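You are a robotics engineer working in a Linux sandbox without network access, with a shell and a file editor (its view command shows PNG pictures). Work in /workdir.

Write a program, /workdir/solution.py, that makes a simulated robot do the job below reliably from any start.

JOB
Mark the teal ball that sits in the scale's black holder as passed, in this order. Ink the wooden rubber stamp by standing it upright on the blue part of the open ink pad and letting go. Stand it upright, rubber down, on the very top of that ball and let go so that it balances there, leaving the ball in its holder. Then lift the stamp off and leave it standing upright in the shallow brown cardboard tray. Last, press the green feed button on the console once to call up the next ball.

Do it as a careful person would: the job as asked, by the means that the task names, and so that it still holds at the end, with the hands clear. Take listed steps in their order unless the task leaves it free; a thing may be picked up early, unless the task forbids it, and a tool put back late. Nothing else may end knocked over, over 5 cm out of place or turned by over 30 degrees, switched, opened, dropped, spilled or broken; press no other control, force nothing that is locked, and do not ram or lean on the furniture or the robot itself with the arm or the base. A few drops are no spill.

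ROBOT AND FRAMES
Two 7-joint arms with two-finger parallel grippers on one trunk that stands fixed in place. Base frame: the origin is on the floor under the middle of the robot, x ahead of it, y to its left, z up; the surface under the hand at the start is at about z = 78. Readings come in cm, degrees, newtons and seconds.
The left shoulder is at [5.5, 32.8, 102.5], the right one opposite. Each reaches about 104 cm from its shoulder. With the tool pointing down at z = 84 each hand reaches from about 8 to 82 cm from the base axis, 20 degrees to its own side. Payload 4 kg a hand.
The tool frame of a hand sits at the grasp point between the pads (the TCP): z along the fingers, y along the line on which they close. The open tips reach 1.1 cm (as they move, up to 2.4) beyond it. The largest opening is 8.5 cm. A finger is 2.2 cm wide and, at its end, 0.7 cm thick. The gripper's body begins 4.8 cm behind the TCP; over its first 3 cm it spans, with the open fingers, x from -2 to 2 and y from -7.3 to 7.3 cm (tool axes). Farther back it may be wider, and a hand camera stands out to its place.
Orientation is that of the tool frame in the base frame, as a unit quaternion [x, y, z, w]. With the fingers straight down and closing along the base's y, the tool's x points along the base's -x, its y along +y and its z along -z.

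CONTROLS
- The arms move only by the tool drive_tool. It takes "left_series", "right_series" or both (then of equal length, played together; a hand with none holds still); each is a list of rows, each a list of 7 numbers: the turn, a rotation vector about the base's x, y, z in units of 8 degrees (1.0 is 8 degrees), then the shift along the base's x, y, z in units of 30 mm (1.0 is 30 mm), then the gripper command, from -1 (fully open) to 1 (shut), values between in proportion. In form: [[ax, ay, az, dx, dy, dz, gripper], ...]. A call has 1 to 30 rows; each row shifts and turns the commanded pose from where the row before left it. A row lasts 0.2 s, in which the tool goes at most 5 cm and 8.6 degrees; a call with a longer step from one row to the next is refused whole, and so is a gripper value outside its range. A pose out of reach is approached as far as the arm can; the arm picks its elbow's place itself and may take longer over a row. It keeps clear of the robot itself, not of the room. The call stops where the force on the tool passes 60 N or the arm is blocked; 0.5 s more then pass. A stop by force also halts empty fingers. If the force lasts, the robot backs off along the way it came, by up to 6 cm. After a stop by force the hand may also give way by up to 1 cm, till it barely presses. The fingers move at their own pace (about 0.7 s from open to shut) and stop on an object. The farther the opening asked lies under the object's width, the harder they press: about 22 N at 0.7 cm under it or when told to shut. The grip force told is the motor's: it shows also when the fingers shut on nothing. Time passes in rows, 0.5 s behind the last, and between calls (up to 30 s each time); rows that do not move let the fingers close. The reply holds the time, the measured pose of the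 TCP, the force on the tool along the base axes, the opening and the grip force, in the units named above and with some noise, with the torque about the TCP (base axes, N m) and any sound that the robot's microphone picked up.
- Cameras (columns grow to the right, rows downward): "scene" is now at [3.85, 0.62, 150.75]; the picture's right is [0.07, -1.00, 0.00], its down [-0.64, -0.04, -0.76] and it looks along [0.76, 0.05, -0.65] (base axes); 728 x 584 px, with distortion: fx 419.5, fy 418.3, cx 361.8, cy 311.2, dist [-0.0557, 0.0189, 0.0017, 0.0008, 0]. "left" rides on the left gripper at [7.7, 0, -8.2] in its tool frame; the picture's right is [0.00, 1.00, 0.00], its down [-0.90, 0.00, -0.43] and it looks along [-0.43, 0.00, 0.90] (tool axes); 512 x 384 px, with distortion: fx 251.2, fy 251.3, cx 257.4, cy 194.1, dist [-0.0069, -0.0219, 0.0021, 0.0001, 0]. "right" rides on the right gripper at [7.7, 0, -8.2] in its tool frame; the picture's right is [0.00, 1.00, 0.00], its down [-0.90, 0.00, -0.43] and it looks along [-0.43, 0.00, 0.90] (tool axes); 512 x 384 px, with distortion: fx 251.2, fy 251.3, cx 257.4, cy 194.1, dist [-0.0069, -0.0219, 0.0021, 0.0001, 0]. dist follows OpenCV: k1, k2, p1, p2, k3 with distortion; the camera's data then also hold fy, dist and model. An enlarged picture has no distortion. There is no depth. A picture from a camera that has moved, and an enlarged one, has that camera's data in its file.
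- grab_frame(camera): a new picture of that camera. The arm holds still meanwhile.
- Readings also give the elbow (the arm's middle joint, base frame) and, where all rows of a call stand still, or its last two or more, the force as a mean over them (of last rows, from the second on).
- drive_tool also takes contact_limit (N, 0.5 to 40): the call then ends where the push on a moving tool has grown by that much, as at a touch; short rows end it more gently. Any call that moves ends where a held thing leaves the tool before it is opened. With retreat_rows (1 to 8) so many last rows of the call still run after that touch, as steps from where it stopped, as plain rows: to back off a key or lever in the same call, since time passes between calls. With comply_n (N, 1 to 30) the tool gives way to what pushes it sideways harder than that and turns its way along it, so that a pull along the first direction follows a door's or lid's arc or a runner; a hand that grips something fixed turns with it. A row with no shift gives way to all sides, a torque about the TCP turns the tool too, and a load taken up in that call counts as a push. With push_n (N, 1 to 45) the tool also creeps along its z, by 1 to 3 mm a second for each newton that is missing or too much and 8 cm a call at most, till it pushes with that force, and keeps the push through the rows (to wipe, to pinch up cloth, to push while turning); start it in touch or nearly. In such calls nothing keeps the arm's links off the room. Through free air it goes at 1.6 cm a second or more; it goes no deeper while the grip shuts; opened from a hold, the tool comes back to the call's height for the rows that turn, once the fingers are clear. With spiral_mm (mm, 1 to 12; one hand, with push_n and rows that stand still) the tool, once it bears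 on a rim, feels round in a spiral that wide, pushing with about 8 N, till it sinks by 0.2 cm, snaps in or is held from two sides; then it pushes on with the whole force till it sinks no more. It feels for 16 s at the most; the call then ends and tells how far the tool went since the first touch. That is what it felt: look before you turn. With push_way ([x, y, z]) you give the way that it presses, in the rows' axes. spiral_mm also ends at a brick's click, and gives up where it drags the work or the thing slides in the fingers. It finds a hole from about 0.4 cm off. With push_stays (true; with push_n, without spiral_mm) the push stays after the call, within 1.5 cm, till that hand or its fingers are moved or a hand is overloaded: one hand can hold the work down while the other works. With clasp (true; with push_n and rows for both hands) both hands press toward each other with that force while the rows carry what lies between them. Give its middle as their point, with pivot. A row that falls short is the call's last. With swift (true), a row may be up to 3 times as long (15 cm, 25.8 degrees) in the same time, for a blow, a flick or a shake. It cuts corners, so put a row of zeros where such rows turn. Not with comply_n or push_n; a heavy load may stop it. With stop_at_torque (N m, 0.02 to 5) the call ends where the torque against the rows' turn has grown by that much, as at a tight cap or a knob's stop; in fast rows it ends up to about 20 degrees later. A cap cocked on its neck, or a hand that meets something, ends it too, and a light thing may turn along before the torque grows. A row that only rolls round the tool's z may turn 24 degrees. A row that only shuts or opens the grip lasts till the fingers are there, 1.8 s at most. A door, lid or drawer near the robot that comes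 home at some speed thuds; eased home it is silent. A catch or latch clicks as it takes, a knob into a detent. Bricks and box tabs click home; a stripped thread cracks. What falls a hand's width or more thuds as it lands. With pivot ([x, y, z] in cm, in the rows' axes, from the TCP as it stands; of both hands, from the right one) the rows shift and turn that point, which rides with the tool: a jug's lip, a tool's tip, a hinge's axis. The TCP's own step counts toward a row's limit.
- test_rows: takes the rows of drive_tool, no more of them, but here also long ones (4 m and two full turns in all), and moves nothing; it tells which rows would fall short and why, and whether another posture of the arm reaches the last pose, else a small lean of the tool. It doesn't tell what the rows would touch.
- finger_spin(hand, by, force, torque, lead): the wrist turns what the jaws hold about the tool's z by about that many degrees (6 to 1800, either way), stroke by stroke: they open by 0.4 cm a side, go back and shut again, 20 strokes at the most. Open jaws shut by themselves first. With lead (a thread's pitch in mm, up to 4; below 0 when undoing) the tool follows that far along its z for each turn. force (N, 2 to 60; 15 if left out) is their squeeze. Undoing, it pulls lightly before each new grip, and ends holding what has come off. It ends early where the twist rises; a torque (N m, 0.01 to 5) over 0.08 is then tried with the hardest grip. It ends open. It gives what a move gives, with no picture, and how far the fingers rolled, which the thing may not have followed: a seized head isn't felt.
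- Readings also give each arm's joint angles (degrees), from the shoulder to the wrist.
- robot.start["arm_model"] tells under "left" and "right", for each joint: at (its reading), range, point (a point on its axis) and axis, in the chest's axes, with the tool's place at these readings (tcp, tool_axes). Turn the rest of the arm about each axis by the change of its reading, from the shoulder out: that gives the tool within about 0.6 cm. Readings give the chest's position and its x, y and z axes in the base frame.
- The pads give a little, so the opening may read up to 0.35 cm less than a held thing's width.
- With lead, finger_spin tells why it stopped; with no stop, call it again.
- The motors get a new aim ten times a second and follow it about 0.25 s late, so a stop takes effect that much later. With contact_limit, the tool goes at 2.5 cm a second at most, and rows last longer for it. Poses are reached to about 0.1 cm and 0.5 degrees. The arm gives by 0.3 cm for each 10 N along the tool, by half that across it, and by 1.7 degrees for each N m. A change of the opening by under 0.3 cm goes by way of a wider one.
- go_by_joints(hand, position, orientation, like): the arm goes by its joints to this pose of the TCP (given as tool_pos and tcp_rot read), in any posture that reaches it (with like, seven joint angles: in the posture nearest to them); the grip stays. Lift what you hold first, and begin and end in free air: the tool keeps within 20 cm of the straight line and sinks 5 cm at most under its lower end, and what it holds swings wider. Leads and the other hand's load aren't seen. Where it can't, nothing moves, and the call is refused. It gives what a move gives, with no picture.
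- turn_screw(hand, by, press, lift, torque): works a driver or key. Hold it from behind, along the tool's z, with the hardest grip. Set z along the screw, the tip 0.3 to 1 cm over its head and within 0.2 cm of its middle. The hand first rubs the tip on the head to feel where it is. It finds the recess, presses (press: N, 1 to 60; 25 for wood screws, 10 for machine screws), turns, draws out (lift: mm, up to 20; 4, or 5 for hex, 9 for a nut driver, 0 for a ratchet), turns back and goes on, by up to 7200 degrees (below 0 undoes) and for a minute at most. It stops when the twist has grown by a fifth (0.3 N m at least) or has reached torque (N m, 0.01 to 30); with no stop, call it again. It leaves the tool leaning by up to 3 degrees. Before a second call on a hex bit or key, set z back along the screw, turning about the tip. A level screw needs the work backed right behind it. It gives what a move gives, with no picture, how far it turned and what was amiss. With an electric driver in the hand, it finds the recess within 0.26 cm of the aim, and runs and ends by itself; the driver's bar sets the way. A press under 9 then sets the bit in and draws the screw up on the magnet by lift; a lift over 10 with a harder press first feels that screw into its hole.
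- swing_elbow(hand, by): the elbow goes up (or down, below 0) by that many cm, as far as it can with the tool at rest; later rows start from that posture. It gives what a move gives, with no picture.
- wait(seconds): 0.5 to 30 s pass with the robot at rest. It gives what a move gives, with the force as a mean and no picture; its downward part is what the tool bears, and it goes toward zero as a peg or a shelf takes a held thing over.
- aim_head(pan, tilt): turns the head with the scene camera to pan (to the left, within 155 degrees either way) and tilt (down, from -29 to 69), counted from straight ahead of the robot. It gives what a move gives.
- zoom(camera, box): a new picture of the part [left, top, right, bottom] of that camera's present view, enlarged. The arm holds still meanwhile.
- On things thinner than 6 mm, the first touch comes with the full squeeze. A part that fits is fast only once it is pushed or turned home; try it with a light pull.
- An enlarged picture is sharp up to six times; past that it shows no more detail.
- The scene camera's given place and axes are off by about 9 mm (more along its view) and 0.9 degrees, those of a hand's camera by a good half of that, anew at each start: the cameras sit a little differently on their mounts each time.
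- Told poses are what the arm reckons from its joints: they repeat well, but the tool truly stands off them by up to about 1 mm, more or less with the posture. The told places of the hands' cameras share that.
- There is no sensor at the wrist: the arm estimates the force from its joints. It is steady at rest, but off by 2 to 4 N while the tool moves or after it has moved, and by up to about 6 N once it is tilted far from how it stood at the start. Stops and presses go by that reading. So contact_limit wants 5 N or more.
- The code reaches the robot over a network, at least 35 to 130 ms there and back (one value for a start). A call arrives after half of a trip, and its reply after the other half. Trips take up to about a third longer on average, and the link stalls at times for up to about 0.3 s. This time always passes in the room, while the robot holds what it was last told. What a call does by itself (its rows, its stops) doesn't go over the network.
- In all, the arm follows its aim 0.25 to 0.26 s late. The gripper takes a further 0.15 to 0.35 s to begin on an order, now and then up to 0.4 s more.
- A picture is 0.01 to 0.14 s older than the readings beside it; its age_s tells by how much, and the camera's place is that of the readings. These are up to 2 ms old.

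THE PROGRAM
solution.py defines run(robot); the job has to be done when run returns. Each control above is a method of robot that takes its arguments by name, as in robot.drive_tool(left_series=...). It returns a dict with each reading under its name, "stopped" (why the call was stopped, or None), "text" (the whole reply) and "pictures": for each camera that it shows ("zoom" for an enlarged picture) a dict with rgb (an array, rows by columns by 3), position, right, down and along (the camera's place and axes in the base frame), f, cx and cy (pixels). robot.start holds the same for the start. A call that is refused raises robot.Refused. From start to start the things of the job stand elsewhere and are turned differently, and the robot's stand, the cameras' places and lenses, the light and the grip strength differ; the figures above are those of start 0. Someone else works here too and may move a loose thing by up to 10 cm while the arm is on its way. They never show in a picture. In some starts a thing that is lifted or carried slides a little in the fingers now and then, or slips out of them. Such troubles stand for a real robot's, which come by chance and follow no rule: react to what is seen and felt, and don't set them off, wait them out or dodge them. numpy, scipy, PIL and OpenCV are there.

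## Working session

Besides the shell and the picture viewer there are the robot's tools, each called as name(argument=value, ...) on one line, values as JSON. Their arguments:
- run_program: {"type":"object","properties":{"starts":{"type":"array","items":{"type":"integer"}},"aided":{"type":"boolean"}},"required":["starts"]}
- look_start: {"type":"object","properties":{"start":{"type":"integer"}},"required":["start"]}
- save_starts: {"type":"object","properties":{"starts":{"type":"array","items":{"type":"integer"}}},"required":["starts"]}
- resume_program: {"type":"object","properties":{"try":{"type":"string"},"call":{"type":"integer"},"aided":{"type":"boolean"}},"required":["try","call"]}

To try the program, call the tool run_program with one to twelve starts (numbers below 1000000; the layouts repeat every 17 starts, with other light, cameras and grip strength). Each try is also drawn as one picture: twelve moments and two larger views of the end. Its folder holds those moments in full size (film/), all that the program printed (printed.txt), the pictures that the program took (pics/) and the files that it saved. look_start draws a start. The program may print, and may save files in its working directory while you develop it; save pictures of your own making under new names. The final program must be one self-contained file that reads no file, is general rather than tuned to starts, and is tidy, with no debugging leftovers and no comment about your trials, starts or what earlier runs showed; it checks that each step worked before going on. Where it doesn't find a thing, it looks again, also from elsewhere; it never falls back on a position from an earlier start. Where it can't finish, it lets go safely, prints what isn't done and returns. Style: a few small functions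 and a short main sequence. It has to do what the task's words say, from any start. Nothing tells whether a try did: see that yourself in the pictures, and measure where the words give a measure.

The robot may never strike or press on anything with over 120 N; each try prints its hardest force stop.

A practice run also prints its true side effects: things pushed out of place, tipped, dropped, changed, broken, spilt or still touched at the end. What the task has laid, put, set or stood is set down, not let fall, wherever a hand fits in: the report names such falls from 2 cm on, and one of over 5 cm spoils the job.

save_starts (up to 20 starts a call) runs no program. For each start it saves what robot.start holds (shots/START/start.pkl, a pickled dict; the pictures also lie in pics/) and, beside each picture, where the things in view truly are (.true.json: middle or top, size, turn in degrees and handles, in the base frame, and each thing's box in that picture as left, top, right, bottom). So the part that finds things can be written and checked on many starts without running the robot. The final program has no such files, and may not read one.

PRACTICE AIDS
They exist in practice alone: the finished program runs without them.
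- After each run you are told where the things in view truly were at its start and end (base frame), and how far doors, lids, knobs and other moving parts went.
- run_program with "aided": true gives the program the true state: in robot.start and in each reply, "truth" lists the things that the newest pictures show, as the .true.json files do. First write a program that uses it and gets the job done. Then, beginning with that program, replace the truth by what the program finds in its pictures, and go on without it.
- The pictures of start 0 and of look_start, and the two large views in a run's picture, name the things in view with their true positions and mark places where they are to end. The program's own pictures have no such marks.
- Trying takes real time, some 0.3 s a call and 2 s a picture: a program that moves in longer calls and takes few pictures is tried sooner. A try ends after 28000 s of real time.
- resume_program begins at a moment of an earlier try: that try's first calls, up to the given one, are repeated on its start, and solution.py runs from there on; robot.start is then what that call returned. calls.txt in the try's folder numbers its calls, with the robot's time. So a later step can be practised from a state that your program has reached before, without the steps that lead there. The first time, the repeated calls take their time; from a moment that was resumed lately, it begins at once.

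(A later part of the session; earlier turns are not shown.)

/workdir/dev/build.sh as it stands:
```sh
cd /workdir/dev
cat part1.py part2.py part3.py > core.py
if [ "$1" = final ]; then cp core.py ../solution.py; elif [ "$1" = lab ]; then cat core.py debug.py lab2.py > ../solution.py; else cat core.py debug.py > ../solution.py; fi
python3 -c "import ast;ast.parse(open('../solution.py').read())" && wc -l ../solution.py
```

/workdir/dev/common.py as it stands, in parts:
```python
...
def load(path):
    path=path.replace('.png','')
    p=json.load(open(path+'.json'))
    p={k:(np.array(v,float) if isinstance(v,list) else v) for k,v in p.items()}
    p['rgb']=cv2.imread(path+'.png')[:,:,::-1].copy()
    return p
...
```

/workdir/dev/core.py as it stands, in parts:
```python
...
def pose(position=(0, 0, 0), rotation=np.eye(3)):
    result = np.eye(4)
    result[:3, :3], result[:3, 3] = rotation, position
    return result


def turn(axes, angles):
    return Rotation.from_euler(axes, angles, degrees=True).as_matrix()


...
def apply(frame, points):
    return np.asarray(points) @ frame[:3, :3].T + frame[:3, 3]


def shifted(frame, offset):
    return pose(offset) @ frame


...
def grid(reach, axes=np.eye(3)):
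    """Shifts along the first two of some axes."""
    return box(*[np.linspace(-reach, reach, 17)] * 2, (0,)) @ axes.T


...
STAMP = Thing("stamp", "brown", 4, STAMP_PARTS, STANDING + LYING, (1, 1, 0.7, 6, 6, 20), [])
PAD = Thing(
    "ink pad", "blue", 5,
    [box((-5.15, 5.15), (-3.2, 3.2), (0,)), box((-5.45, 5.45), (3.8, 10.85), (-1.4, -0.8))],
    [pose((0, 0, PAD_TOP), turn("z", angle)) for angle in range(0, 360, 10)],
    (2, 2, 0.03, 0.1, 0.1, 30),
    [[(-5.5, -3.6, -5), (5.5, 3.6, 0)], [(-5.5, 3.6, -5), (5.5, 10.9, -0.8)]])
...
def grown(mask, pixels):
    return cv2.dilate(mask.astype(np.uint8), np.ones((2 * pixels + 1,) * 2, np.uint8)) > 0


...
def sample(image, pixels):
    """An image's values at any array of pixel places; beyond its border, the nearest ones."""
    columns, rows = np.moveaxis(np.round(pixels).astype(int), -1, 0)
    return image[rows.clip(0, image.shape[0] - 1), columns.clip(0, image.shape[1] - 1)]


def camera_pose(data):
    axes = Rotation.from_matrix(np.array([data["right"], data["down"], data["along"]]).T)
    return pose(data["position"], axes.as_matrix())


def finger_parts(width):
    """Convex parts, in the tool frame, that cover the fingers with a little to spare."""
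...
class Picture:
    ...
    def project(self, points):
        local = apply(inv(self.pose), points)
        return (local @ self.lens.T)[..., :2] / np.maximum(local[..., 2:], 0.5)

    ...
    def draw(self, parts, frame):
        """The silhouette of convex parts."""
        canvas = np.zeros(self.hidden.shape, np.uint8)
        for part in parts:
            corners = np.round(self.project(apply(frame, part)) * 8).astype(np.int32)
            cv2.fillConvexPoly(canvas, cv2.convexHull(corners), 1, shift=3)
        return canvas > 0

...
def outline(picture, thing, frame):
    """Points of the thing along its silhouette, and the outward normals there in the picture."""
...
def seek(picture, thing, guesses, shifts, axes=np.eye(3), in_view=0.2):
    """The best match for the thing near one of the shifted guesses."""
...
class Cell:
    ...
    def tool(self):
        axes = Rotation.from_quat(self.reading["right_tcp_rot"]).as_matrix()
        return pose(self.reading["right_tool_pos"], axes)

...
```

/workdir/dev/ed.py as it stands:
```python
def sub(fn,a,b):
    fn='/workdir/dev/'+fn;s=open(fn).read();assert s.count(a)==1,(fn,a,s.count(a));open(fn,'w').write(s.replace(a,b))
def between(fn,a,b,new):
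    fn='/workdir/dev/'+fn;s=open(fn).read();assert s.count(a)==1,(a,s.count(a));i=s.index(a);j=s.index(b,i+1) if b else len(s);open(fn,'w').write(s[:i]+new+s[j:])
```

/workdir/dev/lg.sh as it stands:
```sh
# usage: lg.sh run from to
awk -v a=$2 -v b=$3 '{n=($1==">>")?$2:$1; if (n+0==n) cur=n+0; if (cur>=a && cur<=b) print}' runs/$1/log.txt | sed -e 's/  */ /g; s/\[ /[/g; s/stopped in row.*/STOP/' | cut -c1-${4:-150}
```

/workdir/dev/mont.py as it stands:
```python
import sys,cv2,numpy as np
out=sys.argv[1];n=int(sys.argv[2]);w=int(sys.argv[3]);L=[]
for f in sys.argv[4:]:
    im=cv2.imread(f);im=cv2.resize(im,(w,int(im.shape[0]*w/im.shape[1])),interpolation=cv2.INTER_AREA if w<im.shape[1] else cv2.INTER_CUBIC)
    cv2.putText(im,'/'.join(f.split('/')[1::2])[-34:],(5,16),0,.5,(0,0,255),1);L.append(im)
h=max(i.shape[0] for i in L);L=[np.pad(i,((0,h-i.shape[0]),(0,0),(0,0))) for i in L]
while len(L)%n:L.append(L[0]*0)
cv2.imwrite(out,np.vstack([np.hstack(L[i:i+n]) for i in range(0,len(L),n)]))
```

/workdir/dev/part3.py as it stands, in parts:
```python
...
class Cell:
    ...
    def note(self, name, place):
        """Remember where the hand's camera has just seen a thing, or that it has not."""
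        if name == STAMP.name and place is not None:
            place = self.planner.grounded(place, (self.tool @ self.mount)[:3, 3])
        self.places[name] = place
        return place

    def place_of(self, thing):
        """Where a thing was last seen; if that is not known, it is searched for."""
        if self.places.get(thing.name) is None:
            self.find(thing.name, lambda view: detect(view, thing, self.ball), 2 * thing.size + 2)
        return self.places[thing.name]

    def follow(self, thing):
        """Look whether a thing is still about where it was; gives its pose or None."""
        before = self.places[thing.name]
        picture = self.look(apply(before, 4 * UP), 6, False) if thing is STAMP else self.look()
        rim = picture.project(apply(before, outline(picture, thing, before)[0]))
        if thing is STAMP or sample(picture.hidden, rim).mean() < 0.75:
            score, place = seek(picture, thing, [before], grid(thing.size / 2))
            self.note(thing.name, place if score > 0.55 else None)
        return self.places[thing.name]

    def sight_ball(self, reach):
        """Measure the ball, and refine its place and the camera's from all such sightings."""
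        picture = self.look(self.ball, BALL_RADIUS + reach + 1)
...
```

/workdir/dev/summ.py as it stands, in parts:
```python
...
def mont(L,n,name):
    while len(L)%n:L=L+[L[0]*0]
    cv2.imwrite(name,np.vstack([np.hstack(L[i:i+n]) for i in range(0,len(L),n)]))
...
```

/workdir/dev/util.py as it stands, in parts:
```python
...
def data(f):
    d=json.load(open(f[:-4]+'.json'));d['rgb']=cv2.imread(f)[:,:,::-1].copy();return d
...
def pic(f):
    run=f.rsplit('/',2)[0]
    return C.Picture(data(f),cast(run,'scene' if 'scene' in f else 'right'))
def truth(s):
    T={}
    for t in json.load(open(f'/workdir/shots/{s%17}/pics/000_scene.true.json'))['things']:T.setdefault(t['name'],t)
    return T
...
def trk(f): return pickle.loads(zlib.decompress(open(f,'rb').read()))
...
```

```bash
cd /workdir; grep -n "_stamp:\|mark_ball:" runs/020_start{19,21,28}/log.txt; f() { sed -e 's/  */ /g; s/\[ /[/g; s/stopped in row.*/STOP/' | grep -v swing | cut -c1-150; }; echo; grep -B32 -A6 "cannot get there" runs/020_start21/log.txt | f; echo ======; grep -B36 -A8 "not standing" runs/020_start28/log.txt | f
```

```text
runs/020_start19/log.txt:136:stow_stamp: the stamp slipped out of the fingers
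runs/020_start19/log.txt:153:stow_stamp: the hand was stopped on its way
runs/020_start21/log.txt:87:mark_ball: the arm cannot get there
runs/020_start21/log.txt:91:ink_stamp: the stamp slipped out of the fingers
runs/020_start28/log.txt:67:ink_stamp: the stamp is not standing on the ink pad

44 drive 70.9 [40.12 -19.17 88.24] [46 26 0 118 -140 -50 49] gap 8.9@5 F [-0.8, -0.8, -1.2] w 2.88 
 45 held stamp 0.85 at [40.1 -19.02 82.5 ] d [0.05 0.12 -0.04] tilt 0.5 err [0.02 -0.04 -0. ] yaw 171/-9.0 tilt 0 cpu 0.1
 >> 45 carry
46 go_by 72.8 [46.27 -15.05 88.78] [38 32 -12 107 -132 -58 57] gap 10.6@0 F [-0.6, -0.1, -0.4] w 2.88 like 2 
47 go_by 74.1 [52.88 -9.83 88.95] [31 39 -21 95 -126 -61 67] gap 9.5@2 F [-0.1, -0.6, -0.3] w 2.88 like 1 
48 go_by 75.4 [60.23 -4.25 89.53] [24 45 -31 84 -119 -60 76] gap 6.5@8 F [-0.9, -0.6, -1.1] w 2.88 like 0 
 49 track ink pad 0.65 at [60.08 -2.29 79.3 ] d [-0.09 1.88 -0. ] tilt 0.1 err [0.38 -0.99] yaw 22/22.0 cpu 0.1
 >> 49 set_down
 50 held stamp 0.91 at [60.2 -4.24 83.8 ] d [0. -0.1 0.01] tilt 0.4 err [0.12 -0.02 -0.1 ] yaw -159/21.0 tilt 1 cpu 0.1
51 drive 78.4 [60.03 -2.31 85.71] [30 52 -27 76 -121 -66 67] gap 5.4@14 F [0.3, -0.9, 0.7] w 2.88 10 
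52 drive 81.3 [60.1 -2.31 85.08] [30 52 -27 76 -120 -66 66] gap 5.1@14 F [-0.1, -1.2, 2.0] w 2.88 5 STOP
53 drive 82.9 [60.1 -2.31 85.07] [30 52 -27 76 -120 -66 66] gap 5.1@14 F [-0.1, -1.3, 1.3] w 5.45 
54 drive 84.5 [57.81 -0.73 94.74] [32 45 -31 71 -125 -76 73] gap 10.3@8 F [-0.8, -0.3, 1.2] w 5.45 
55 wait 86.6 [57.84 -0.75 94.73] [32 45 -31 71 -125 -76 73] gap 10.3@8 F [-1.2, -0.1, 0.9] w 5.45 
 56 track stamp 0.92 at [60.04 -2.26 79.23] d [-0.06 0.05 -0.11] tilt 0.4 err [0.06 -0.06 -0.17] yaw -170/10.0 tilt 0 cpu 0.1
 57 track ink pad 0.97 at [59.83 -1.28 79.31] d [-0.25 1. 0.02] tilt 0.1 err [0.23 0.02] yaw 22/22.0 cpu 0.1
 >> 57 free_hand
 >> 57 mark_ball
 >> 57 pick_up
 57 grip heading -20 pitch 27 x_z 0.89 in stamp [0. 0. 5.7] 5.4 cpu 1.0
58 go_by 90.2 [55.22 -0.46 93.59] [60 44 0 99 -100 -63 42] gap 9.1@5 F [2.0, 0.3, 0.8] w 5.45 like 0 
 59 track stamp 0.96 at [60.3 -2.28 79.02] d [0.26 -0.02 -0.27] tilt 0.4 err [0.33 -0.09 -0.38] yaw -170/10.0 tilt 0 cpu 0.1
60 drive 93.5 [58.29 -1.61 88.32] [58 50 2 99 -95 -59 36] gap 8.5@2 F [1.6, 0.0, 0.3] w 5.45 15 
 61 track stamp 0.95 at [60.24 -2.28 79.16] d [0.04 -0.03 -0.15] tilt 0.5 err [0.27 -0.08 -0.24] yaw -170/10.0 tilt 0 cpu 0.1
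62 drive 95.9 [60.25 -2.28 85.05] [56 54 3 97 -92 -57 32] gap 5.2@2 F [0.1, 1.1, -0.6] w 5.45 15 
63 drive 97.5 [60.23 -2.24 85.04] [56 54 3 97 -92 -57 32] gap 5.2@2 F [0.2, 0.5, -0.1] w 2.92 
64 drive 98.5 [60.23 -2.28 89.57] [56 49 2 98 -94 -58 38] gap 8.2@14 F [1.3, 0.4, 0.5] w 2.6 
 65 held stamp 0.37 at [60.35 -2.23 83.7 ] d [0.16 0.07 -0.15] tilt 5.8 err [-0.3 0.71 4.18] yaw -172/7.0 tilt 2 cpu 0.1
 >> 65 carry
mark_ball: the arm cannot get there
 >> 65 free_hand
 >> 65 carry
66 go_by 99.9 [60.23 -2.23 89.54] [56 49 2 98 -94 -58 38] gap 8.2@14 F [1.3, 0.3, 0.0] w 0.0 like 27 stopped (right hand): the held thing left the too
ink_stamp: the stamp slipped out of the fingers
 >> 66 free_hand
67 drive 101.3 [60.23 -2.23 89.54] [56 49 2 98 -94 -58 38] gap 8.2@14 F [1.2, 0.3, 0.1] w 2.0 
======
 26 detect ink pad 0.59 at [55.52 -5.81 79.41] d tilt 0.0 err [0.02 -0.11] yaw 66/67.0 cpu 0.6
27 go_by 43.9 [41.19 -2.35 105.9 ] [40 16 -30 98 -134 -69 80] gap 9.1@4 F [-0.5, -1.3, -0.3] w 5.44 like 0 
 28 detect ink pad 0.93 at [55.42 -5.65 79.41] d tilt 0.1 err [-0.08 0.05] yaw 68/67.0 cpu 0.9
TEST ink pad believed off by [3.8 7.7 0. ] 0
 >> 28 pick_up
 29 detect stamp 0.88 at [52.24 -22.02 77.06] d tilt 1.3 err [0.4 -0.67 -0.94] yaw 55/56.0 tilt 0 cpu 1.9
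30 go_by 48.2 [39.84 -13.99 103.63] [31 11 -30 109 -136 -71 68] gap 10.7@5 F [0.0, -0.6, -1.9] w 5.44 like 0 
 31 detect stamp 0.96 at [52.07 -21.51 77.6 ] d tilt 0.6 err [0.16 -0.18 -0.4 ] yaw 55/56.0 tilt 0 cpu 0.5
TEST stamp believed off by [3.3 3.2 0. ] -3
 31 grip heading -53 pitch 59 x_z 0.51 in stamp [0. 0. 5.7] 5.4 cpu 2.9
32 go_by 51.1 [53.65 -16.14 93.37] [35 32 -3 92 -143 -62 69] gap 9.7@9 F [2.2, 0.8, -2.7] w 5.44 like 3 
 33 track stamp 0.35 at [53.39 -19.29 76.36] d [-1.84 -1.09 -1.64] tilt 4.3 err [1.38 1.75 -1.65] yaw 57/56.0 tilt 0 cpu 0.1
 34 detect stamp 0.89 at [52. -21.46 77.85] d tilt 0.5 err [0.09 -0.13 -0.15] yaw 56/56.0 tilt 0 cpu 0.6
35 go_by 53.8 [43.37 -9.43 104.37] [53 24 -3 87 -146 -84 62] gap 7.1@5 F [0.2, -0.9, -3.3] w 5.44 like 2 
 36 detect stamp 0.95 at [52.14 -21.69 77.48] d tilt 0.4 err [0.24 -0.36 -0.52] yaw 56/56.0 tilt 0 cpu 0.6
 36 grip heading -64 pitch 45 x_z 0.71 in stamp [-0. 0. 5.7] 5.4 cpu 1.6
37 go_by 56.4 [50.38 -18.07 92.88] [44 38 -2 94 -134 -73 47] gap 10.3@8 F [-0.2, -2.2, -0.5] w 5.44 like 1 
 38 track stamp 0.93 at [51.99 -21.43 77.91] d [-0.05 0.11 -0.09] tilt 0.2 err [0.08 -0.12 -0.09] yaw 56/56.0 tilt 0 cpu 0.1
39 drive 59.4 [51.23 -19.97 87.45] [42 43 -1 98 -131 -66 42] gap 8.4@8 F [0.6, 0.2, -1.4] w 5.44 15 
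 40 track stamp 0.94 at [51.93 -21.45 77.97] d [-0.05 -0.04 -0.03] tilt 0.2 err [0.03 -0.14 -0.03] yaw 56/56.0 tilt 0 cpu 0.1
41 drive 61.8 [51.87 -21.47 83.71] [41 46 0 100 -128 -61 38] gap 5.5@0 F [-1.2, -1.1, -0.3] w 5.44 15 
42 drive 63.5 [51.92 -21.43 83.74] [41 46 0 100 -128 -61 38] gap 5.6@0 F [-1.6, -1.2, -0.8] w 2.92 
43 drive 64.5 [51.87 -21.41 88.24] [40 41 -1 99 -130 -65 43] gap 7.0@8 F [-0.1, -0.6, 0.2] w 2.92 
 44 held stamp 0.92 at [51.9 -21.39 82.48] d [0.02 0.03 -0.02] tilt 0.0 err [0.1 -0.09 -0.02] yaw 56/56.0 tilt 0 cpu 0.1
 >> 44 carry
45 go_by 67.0 [59.17 1.99 89.59] [53 54 -1 67 -130 -72 64] gap 10.0@2 F [-1.2, -2.9, -3.0] w 2.92 like 1 
 >> 46 set_down
 47 held stamp 0.93 at [59.17 2.02 83.84] d [-0.05 0.03 0.01] tilt 0.3 err [0.06 -0.06 -0.06] yaw 80/80.0 tilt 0 cpu 0.1
48 drive 69.7 [59.14 2.02 85.9 ] [53 57 -2 68 -130 -69 62] gap 6.3@2 F [1.1, -1.2, -2.2] w 2.92 10 
49 drive 72.9 [59.15 2.02 85.05] [53 58 -1 68 -129 -68 60] gap 5.4@2 F [1.0, -2.5, -0.4] w 2.92 5 STOP
50 drive 74.4 [59.15 2.02 85.05] [53 58 -1 68 -129 -68 60] gap 5.4@2 F [1.4, -2.8, -1.6] w 5.44 
51 drive 76.1 [56.18 4.49 94.26] [55 51 -4 63 -131 -79 66] gap 14.7@2 F [0.1, 0.0, -0.7] w 5.44 
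52 wait 78.2 [56.19 4.47 94.23] [55 51 -4 63 -131 -79 66] gap 14.7@2 F [-0.5, -0.4, -1.2] w 5.44 
 53 track stamp 0.55 at [59.45 3.02 78.65] d [0.3 0.93 -0.65] tilt 2.7 err [0.23 0.39 0.14] yaw 79/78.0 tilt 13 cpu 0.1
ink_stamp: the stamp is not standing on the ink pad
 >> 53 free_hand
 >> 53 ink_stamp
 >> 53 pick_up
 54 detect stamp 0.89 at [59.31 1.88 78.6 ] d tilt 13.0 err [0.21 -0.09 0. ] yaw 77/78.0 tilt 13 cpu 0.4
55 go_by 80.8 [46.22 8.68 105.14] [49 40 -31 64 -127 -91 73] gap 11.3@5 F [-0.8, 0.2, -1.9] w 5.44 like 0 
 56 detect stamp 0.79 at [55.37 4.57 84.15] d tilt 113.2 err [-0.58 0.75 0.5 ] yaw 168/78.0 tilt 13 cpu 0.6
 56 detect stamp 0.80 at [55.4 4.59 84.11] d tilt 113.1 err [-0.56 0.75 0.45] yaw 166/78.0 tilt 13 cpu 0.8
 56 grip heading -18 pitch 83 x_z -0.12 in stamp [-0.97 -0.04 5.74] 4.8 cpu 2.1
```

```bash
cd /workdir; for r in runs/01[45]_* runs/020_*; do echo -n "$r: "; awk '/>> .* carry/{c=1;t=0} /track ink pad|track tray/{if(c)t=1} />> .* set_down/{if(c){printf "%s ", t?"T":"-"}; c=0}' $r/log.txt; echo; done; ls runs/020_start28/pics | grep -n "04[4-8]"
```

```text
runs/014_start19: - - T 
runs/014_start23: T - T 
runs/014_start24: T - T 
runs/014_start25: - - T - T 
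runs/014_start27: T - T 
runs/014_start28: - - T 
runs/015_start29: T - T 
runs/015_start30: - - T 
runs/015_start31: T - T 
runs/015_start32: - - T 
runs/015_start33: - - T 
runs/015_start35: - - - T 
runs/015_start36: T - T 
runs/015_start37: - - T 
runs/015_start38: - - T 
runs/015_start39: - - T - T 
runs/020_start19: T - T 
runs/020_start21: T - - T 
runs/020_start24: T - T 
runs/020_start25: T - T 
runs/020_start28: - T - T 
runs/020_start31: T - T 
39:044_zoom.json
40:044_zoom.png
41:047_zoom.json
42:047_zoom.png
```

```bash
cd /workdir; ls runs/020_start28/pics | grep png | tr '\n' ' '; sed -n 44,48p runs/020_start28/calls.txt; for r in 014_start19 014_start28 015_start30 015_start32 015_start33 015_start37 015_start38 020_start28; do n=$(grep -m1 ">> .* set_down" runs/$r/log.txt | awk '{print $2}'); echo $r $n $(ls runs/$r/pics | grep png | grep "$(printf %03d $n)\|$(printf %03d $((n-1)))\|$(printf %03d $((n+1)))"); done
```

```text
000_left.png 000_right.png 000_scene.png 002_scene.png 010_right.png 011_zoom.png 014_zoom.png 016_zoom.png 023_zoom.png 027_zoom.png 028_right.png 029_scene.png 031_zoom.png 032_right.png 035_zoom.png 036_right.png 038_zoom.png 041_zoom.png 042_right.png 044_zoom.png 047_zoom.png 049_zoom.png 054_zoom.png 057_right.png 058_zoom.png 066_zoom.png 067_right.png 069_zoom.png 076_zoom.png 079_zoom.png 081_right.png 085_zoom.png 088_zoom.png 090_zoom.png 095_zoom.png 097_right.png 098_right.png 099_scene.png 104_zoom.png 107_right.png 108_zoom.png 117_zoom.png 118_right.png 123_zoom.png 125_zoom.png 129_zoom.png 134_zoom.png 141_zoom.png 143_zoom.png 146_zoom.png 150_zoom.png 155_right.png 158_right.png 159_zoom.png 166_zoom.png 167_right.png 168_right.png 169_scene.png 172_zoom.png 175_right.png 184_right.png 44 64.5 s zoom
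45 67.0 s go_by_joints
46 67.1 s grab_frame
47 67.2 s zoom
48 69.7 s drive_tool
014_start19 69
014_start28 41 041_zoom.png
015_start30 41 041_zoom.png
015_start32 44 045_zoom.png
015_start33 41 041_zoom.png
015_start37 41 042_zoom.png
015_start38 41 040_zoom.png
020_start28 46 047_zoom.png
```

```bash
cd /workdir/dev; cat > t_gate2.py <<'E'
import glob,json,os,re,numpy as np,cv2
from PIL import Image
# the pictures are numbered differently from the calls: pick the first plain hand picture that shows a held stamp
out=[]
for r in "014_start28 015_start30 015_start32 015_start33 015_start37 015_start38 020_start28 015_start29".split():
    fs=sorted(glob.glob(f'../runs/{r}/pics/*_right.png'))
    best=None
    for f in fs[3:]:
        j=json.load(open(f[:-4]+'.json'))
        im=np.array(Image.open(f).convert('RGB')).astype(float)
        p=im[225:260,245:270].mean(axis=(0,1))
        if p[0]>p[2]*1.3 and j['position'][2]<105: best=f;break
    print(r,best); out.append(best)
os.system('python3 mont.py a.png 4 380 '+' '.join(o for o in out if o))
E
python3 t_gate2.py
```

```text
014_start28 ../runs/014_start28/pics/050_right.png
015_start30 ../runs/015_start30/pics/051_right.png
015_start32 ../runs/015_start32/pics/103_right.png
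015_start33 ../runs/015_start33/pics/051_right.png
015_start37 ../runs/015_start37/pics/052_right.png
015_start38 ../runs/015_start38/pics/050_right.png
020_start28 ../runs/020_start28/pics/057_right.png
015_start29 ../runs/015_start29/pics/056_right.png
```

View /workdir/dev/a.png

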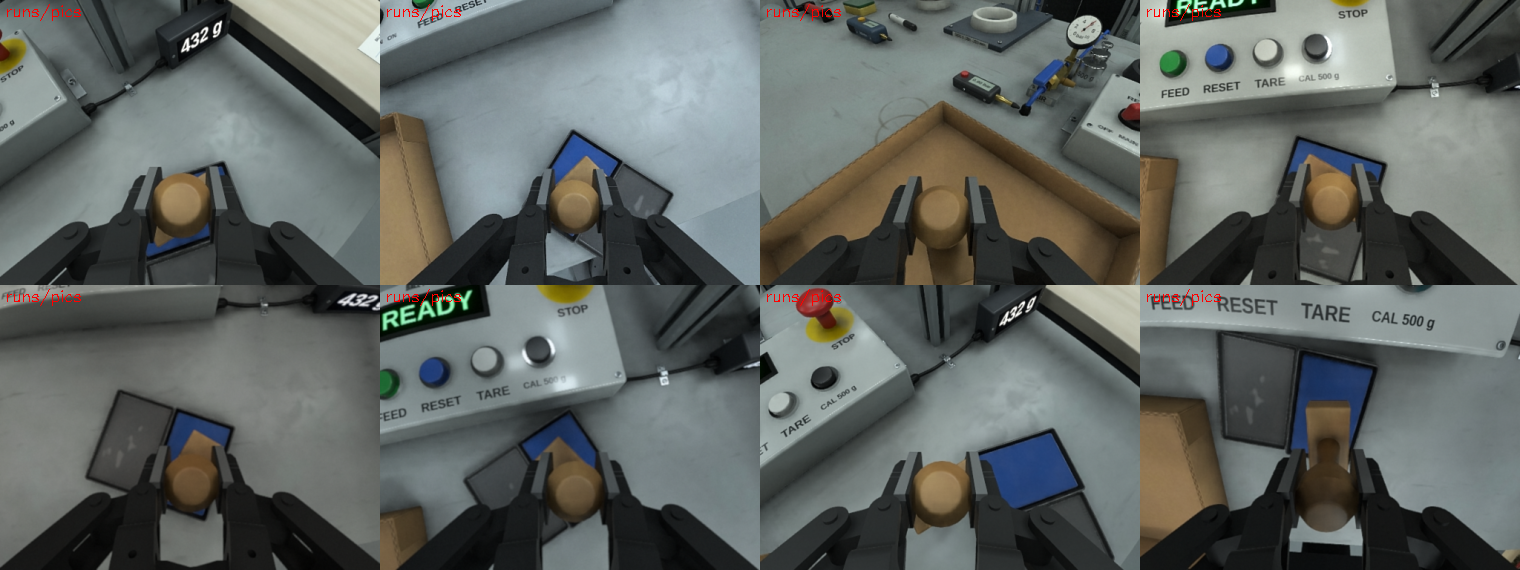

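```bash
cd /workdir/dev; sed -n 1,40p util.py; cat ../runs/020_start28/pics/057_right.json | head -c 700; ls ../runs/020_start28/pics | grep 057
```

```text
import sys,json,glob,pickle,zlib,cv2,numpy as np
sys.path.insert(0,'/workdir/dev')
import core as C
np.set_printoptions(precision=2,suppress=True,linewidth=200)
def yaw(frame): return np.degrees(np.arctan2(frame[1, 0], frame[0, 0]))
def data(f):
    d=json.load(open(f[:-4]+'.json'));d['rgb']=cv2.imread(f)[:,:,::-1].copy();return d
def cast(run,cam):
    return np.median(C.chroma(data(f'{run}/pics/000_{cam}.png')['rgb']),axis=(0,1))
def pic(f):
    run=f.rsplit('/',2)[0]
    return C.Picture(data(f),cast(run,'scene' if 'scene' in f else 'right'))
def truth(s):
    T={}
    for t in json.load(open(f'/workdir/shots/{s%17}/pics/000_scene.true.json'))['things']:T.setdefault(t['name'],t)
    return T
def topdown(p,ball,z=78,xr=(-50,15),yr=(-22,78),k=10):
    X,Y=np.meshgrid(np.arange(xr[1],xr[0],-1/k),np.arange(yr[1],yr[0],-1/k),indexing='ij')
    uv=p.project(np.dstack([X+ball[0],Y+ball[1],0*X+z])).astype(np.float32)
    im=cv2.remap(p.rgb[:,:,::-1],uv[...,0],uv[...,1],cv2.INTER_LINEAR)
    for x in range(xr[0],xr[1]+1):
        if x%10==0: r=int((xr[1]-x)*k);im[min(r,len(im)-1),::4]=(0,255,255);cv2.putText(im,str(x),(0,r-2),0,.45,(0,255,255))
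    for y in range(yr[0],yr[1]+1):
        if y%10==0: c=int((yr[1]-y)*k);im[::4,min(c,im.shape[1]-1)]=(0,255,255);cv2.putText(im,str(y),(c+2,12),0,.45,(0,255,255))
    return im
def trk(f): return pickle.loads(zlib.decompress(open(f,'rb').read()))
def trkpic(d):
    L=d['lens'];P=d['pose']
    p=C.Picture(dict(rgb=d['rgb'],f=L[0,0],fy=L[1,1],cx=L[0,2],cy=L[1,2],position=P[:3,3],right=P[:3,0],down=P[:3,1],along=P[:3,2]),d['cast'])
    p.hidden|=d['hidden'];return p
THING={'stamp':C.STAMP,'ink pad':C.PAD,'tray':C.TRAY};KEY={'stamp':'rubber stamp','ink pad':'ink pad','tray':'box lid'}
def err(name,f,T):
    t=T.get(KEY[name])
    if f is None or t is None:return np.full(5,np.nan)
    if name=='stamp':return np.r_[C.apply(f,3.7*C.UP)-t['centre'],(yaw(f)-t['yaw']+90)%180-90,C.tilt(f)-t['tilt']]
    m=360 if name=='ink pad' else 90
    return np.r_[f[:2,3]-t['top'][:2],0,(yaw(f)-t['yaw']+m/2)%m-m/2,0]
def show(p,thing,f,crop=True):
    im=p.rgb[:,:,::-1].copy();im[p.hidden]//=2
    if f is not None:
{"position": [58.77, 2.28, 100.89], "right": [-0.6442, -0.7649, -0.0016], "down": [-0.7175, 0.6052, -0.3449], "along": [0.2648, -0.221, -0.9387], "f": 251.2, "cx": 257.4, "cy": 194.1, "fy": 251.3, "dist": [-0.0069, -0.0219, 0.0021, 0.0001, 0], "model": "radial", "age_s": 0.1}057_right.json
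057_right.png
```

```bash
cd /workdir/dev; cat > t_gate2.py <<'E'
from util import *
from core import *
rng=np.random.default_rng(0)
for r in sorted(glob.glob('../runs/01[4567]_*')+glob.glob('../runs/020_*')):
    s=int(r.split('start')[1]);T=truth(s);t=T.get('ink pad')
    if t is None: continue
    pad=pose(t['top'],turn('z',t['yaw']))
    st=data(r+'/pics/000_right.png')
    d0=trk(sorted(glob.glob(r+'/trk_*held*'))[0]) ; 
    mount=pose((7.7,0,-8.2),np.array([[0,1,0],[-.9,0,-.43],[-.43,0,.9]]).T); mount[:3,:3]=Rotation.from_matrix(mount[:3,:3]).as_matrix()
    helds=[trk(f) for f in sorted(glob.glob(r+'/trk_*held*'))]
    for f in sorted(glob.glob(r+'/pics/*_right.png'))[2:]:
        d=data(f);tool=camera_pose(d)@inv(mount)
        h=[x for x in helds if norm(x['tool'][:3,3]-tool[:3,3])<0.5 and x['found'] is not None]
        if not h or norm((tool[:3,3]-pad[:3,3])[:2])>5: continue
        p=pic(f);h=h[0]
        p.hidden|=p.draw(finger_parts(2.92),h['tool'])|grown(p.draw(STAMP.parts,h['found']),8)
        def m(b):
            rim=p.project(apply(b,outline(p,PAD,b)[0]));body=p.draw(PAD.parts[:1],b)
            return 1-sample(p.hidden,rim).mean(),((p.masks['blue']^body)&~p.hidden).sum()/body.sum(),(p.masks['blue']&~p.hidden&~body).sum()/body.sum(),seek(p,PAD,[b],grid(2.5)).score
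        print(r[8:],f[-13:-10],np.array(m(pad)))
E
python3 t_gate2.py 2>&1 | sort -k3 | head -50
```

```text
017_start17 101 [0.   0.13 0.11 0.  ]
015_start39 105 [0.   0.19 0.17 0.  ]
020_start21 085 [0.01 0.2  0.06 0.  ]
017_start30 434 [0.02 0.07 0.03 0.  ]
017_start30 327 [0.02 0.2  0.09 0.  ]
016_start37 193 [0.04 0.07 0.04 0.  ]
017_start17 195 [0.05 0.15 0.15 0.  ]
014_start19 088 [0.07 0.17 0.12 0.24]
017_start30 386 [0.11 0.13 0.08 0.77]
017_start27 278 [0.15 0.07 0.07 0.62]
016_start28 050 [0.16 0.   0.   0.46]
014_start28 050 [0.17 0.   0.   0.47]
016_start28 200 [0.17 0.04 0.01 0.62]
016_start28 114 [0.19 0.01 0.   0.83]
020_start21 100 [0.25 0.13 0.07 0.44]
015_start35 060 [0.26 0.01 0.   0.03]
015_start32 055 [0.28 0.12 0.06 0.8 ]
016_start32 055 [0.28 0.13 0.06 0.73]
017_start27 149 [0.3  0.01 0.   0.97]
017_start33 231 [0.3  0.12 0.07 0.94]
020_start21 061 [0.32 0.16 0.12 0.6 ]
017_start30 471 [0.35 0.03 0.   0.65]
015_start33 051 [0.35 0.16 0.16 0.97]
016_start17 052 [0.36 0.03 0.01 0.84]
015_start30 051 [0.37 0.04 0.   0.82]
015_start38 050 [0.37 0.14 0.14 0.93]
020_start31 069 [0.38 0.06 0.05 0.89]
016_start37 296 [0.39 0.06 0.06 0.95]
020_start28 107 [0.4  0.07 0.06 0.85]
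016_start32 107 [0.4  0.4  0.24 0.92]
016_start17 170 [0.43 0.04 0.02 0.73]
015_start35 103 [0.46 0.05 0.02 0.94]
015_start37 052 [0.5  0.07 0.06 0.91]
016_start17 214 [0.51 0.03 0.02 0.77]
016_start17 099 [0.52 0.04 0.01 0.92]
020_start24 077 [0.53 0.04 0.   0.9 ]
014_start24 061 [0.53 0.04 0.   0.95]
016_start22 051 [0.6  0.12 0.12 0.92]
016_start37 229 [0.63 0.07 0.05 0.87]
020_start19 083 [0.66 0.11 0.01 0.92]
015_start39 051 [0.66 0.17 0.12 0.94]
017_start22 156 [0.71 0.02 0.02 0.94]
014_start25 138 [0.72 0.14 0.05 0.88]
017_start27 190 [0.73 0.21 0.04 0.93]
016_start37 118 [0.74 0.3  0.15 0.92]
015_start39 199 [0.75 0.08 0.01 0.96]
016_start23 101 [0.75 0.09 0.07 0.94]
020_start25 091 [0.75 0.18 0.03 0.91]
016_start29 088 [0.75 0.6  0.44 0.9 ]
015_start36 059 [0.78 0.06 0.06 0.94]
```

```bash
cd /workdir/dev; python3 - <<'E'
from ed import *
between('part3.py','''        rim = picture.project(apply(before, outline''','''        return self.places[thing.name]

    def sight_ball''','''        score, place = seek(picture, thing, [before], grid(thing.size / 2))
        body = picture.draw(thing.parts[:1], before)
        uncovered = ((body | picture.masks[thing.colour]) & ~picture.hidden).sum()
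        if thing is STAMP or score > 0.8 or uncovered > 0.5 * body.sum():
            self.note(thing.name, place if score > 0.55 else None)
''')
s=open('t_gate2.py').read()
i=s.index("        def m(b):")
s=s[:i]+'''        def m(b):
            sc,pl=seek(p,PAD,[b],grid(2.5));body=p.draw(PAD.parts[:1],b)
            u=((body|p.masks['blue'])&~p.hidden).sum()/body.sum()
            if sc>0.8 or u>0.5:
                if sc<=0.55: return 'lost'
                return 'ok' if norm((pl-pad)[:2,3])<1.3 else 'WRONG'
            return 'kept'
        A[m(pad)]+=1
        if m(pad) in('lost','WRONG'): print(f,m(pad))
        # the pad has moved: the belief is under the hand, so only pictures that show the pad off-centre count
        for k in range(6):
            B[m(shifted(pad,turn('z',rng.uniform(0,360))[0]*rng.uniform(3,10)))]+=1
print(A,B)
'''
s=s.replace("rng=np","import collections;A=collections.Counter();B=collections.Counter()\nrng=np")
open('t_gate2.py','w').write(s)
E
sh build.sh; python3 t_gate2.py 2>&1 | tail -20
```

```text
1225 ../solution.py
/workdir/dev/t_gate2.py:21: RuntimeWarning: divide by zero encountered in scalar divide
  u=((body|p.masks['blue'])&~p.hidden).sum()/body.sum()
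../runs/016_start29/pics/088_right.png WRONG
Counter({'ok': 34, 'kept': 21, 'WRONG': 1}) Counter({'lost': 184, 'kept': 120, 'ok': 30, 'WRONG': 2})
```

```bash
cd /workdir; sh dev/build.sh final; awk 'length>100' solution.py | wc -l; grep -n "truth\|open(\|DEBUG\|TEST" solution.py
```

```text
1143 ../solution.py
0
```

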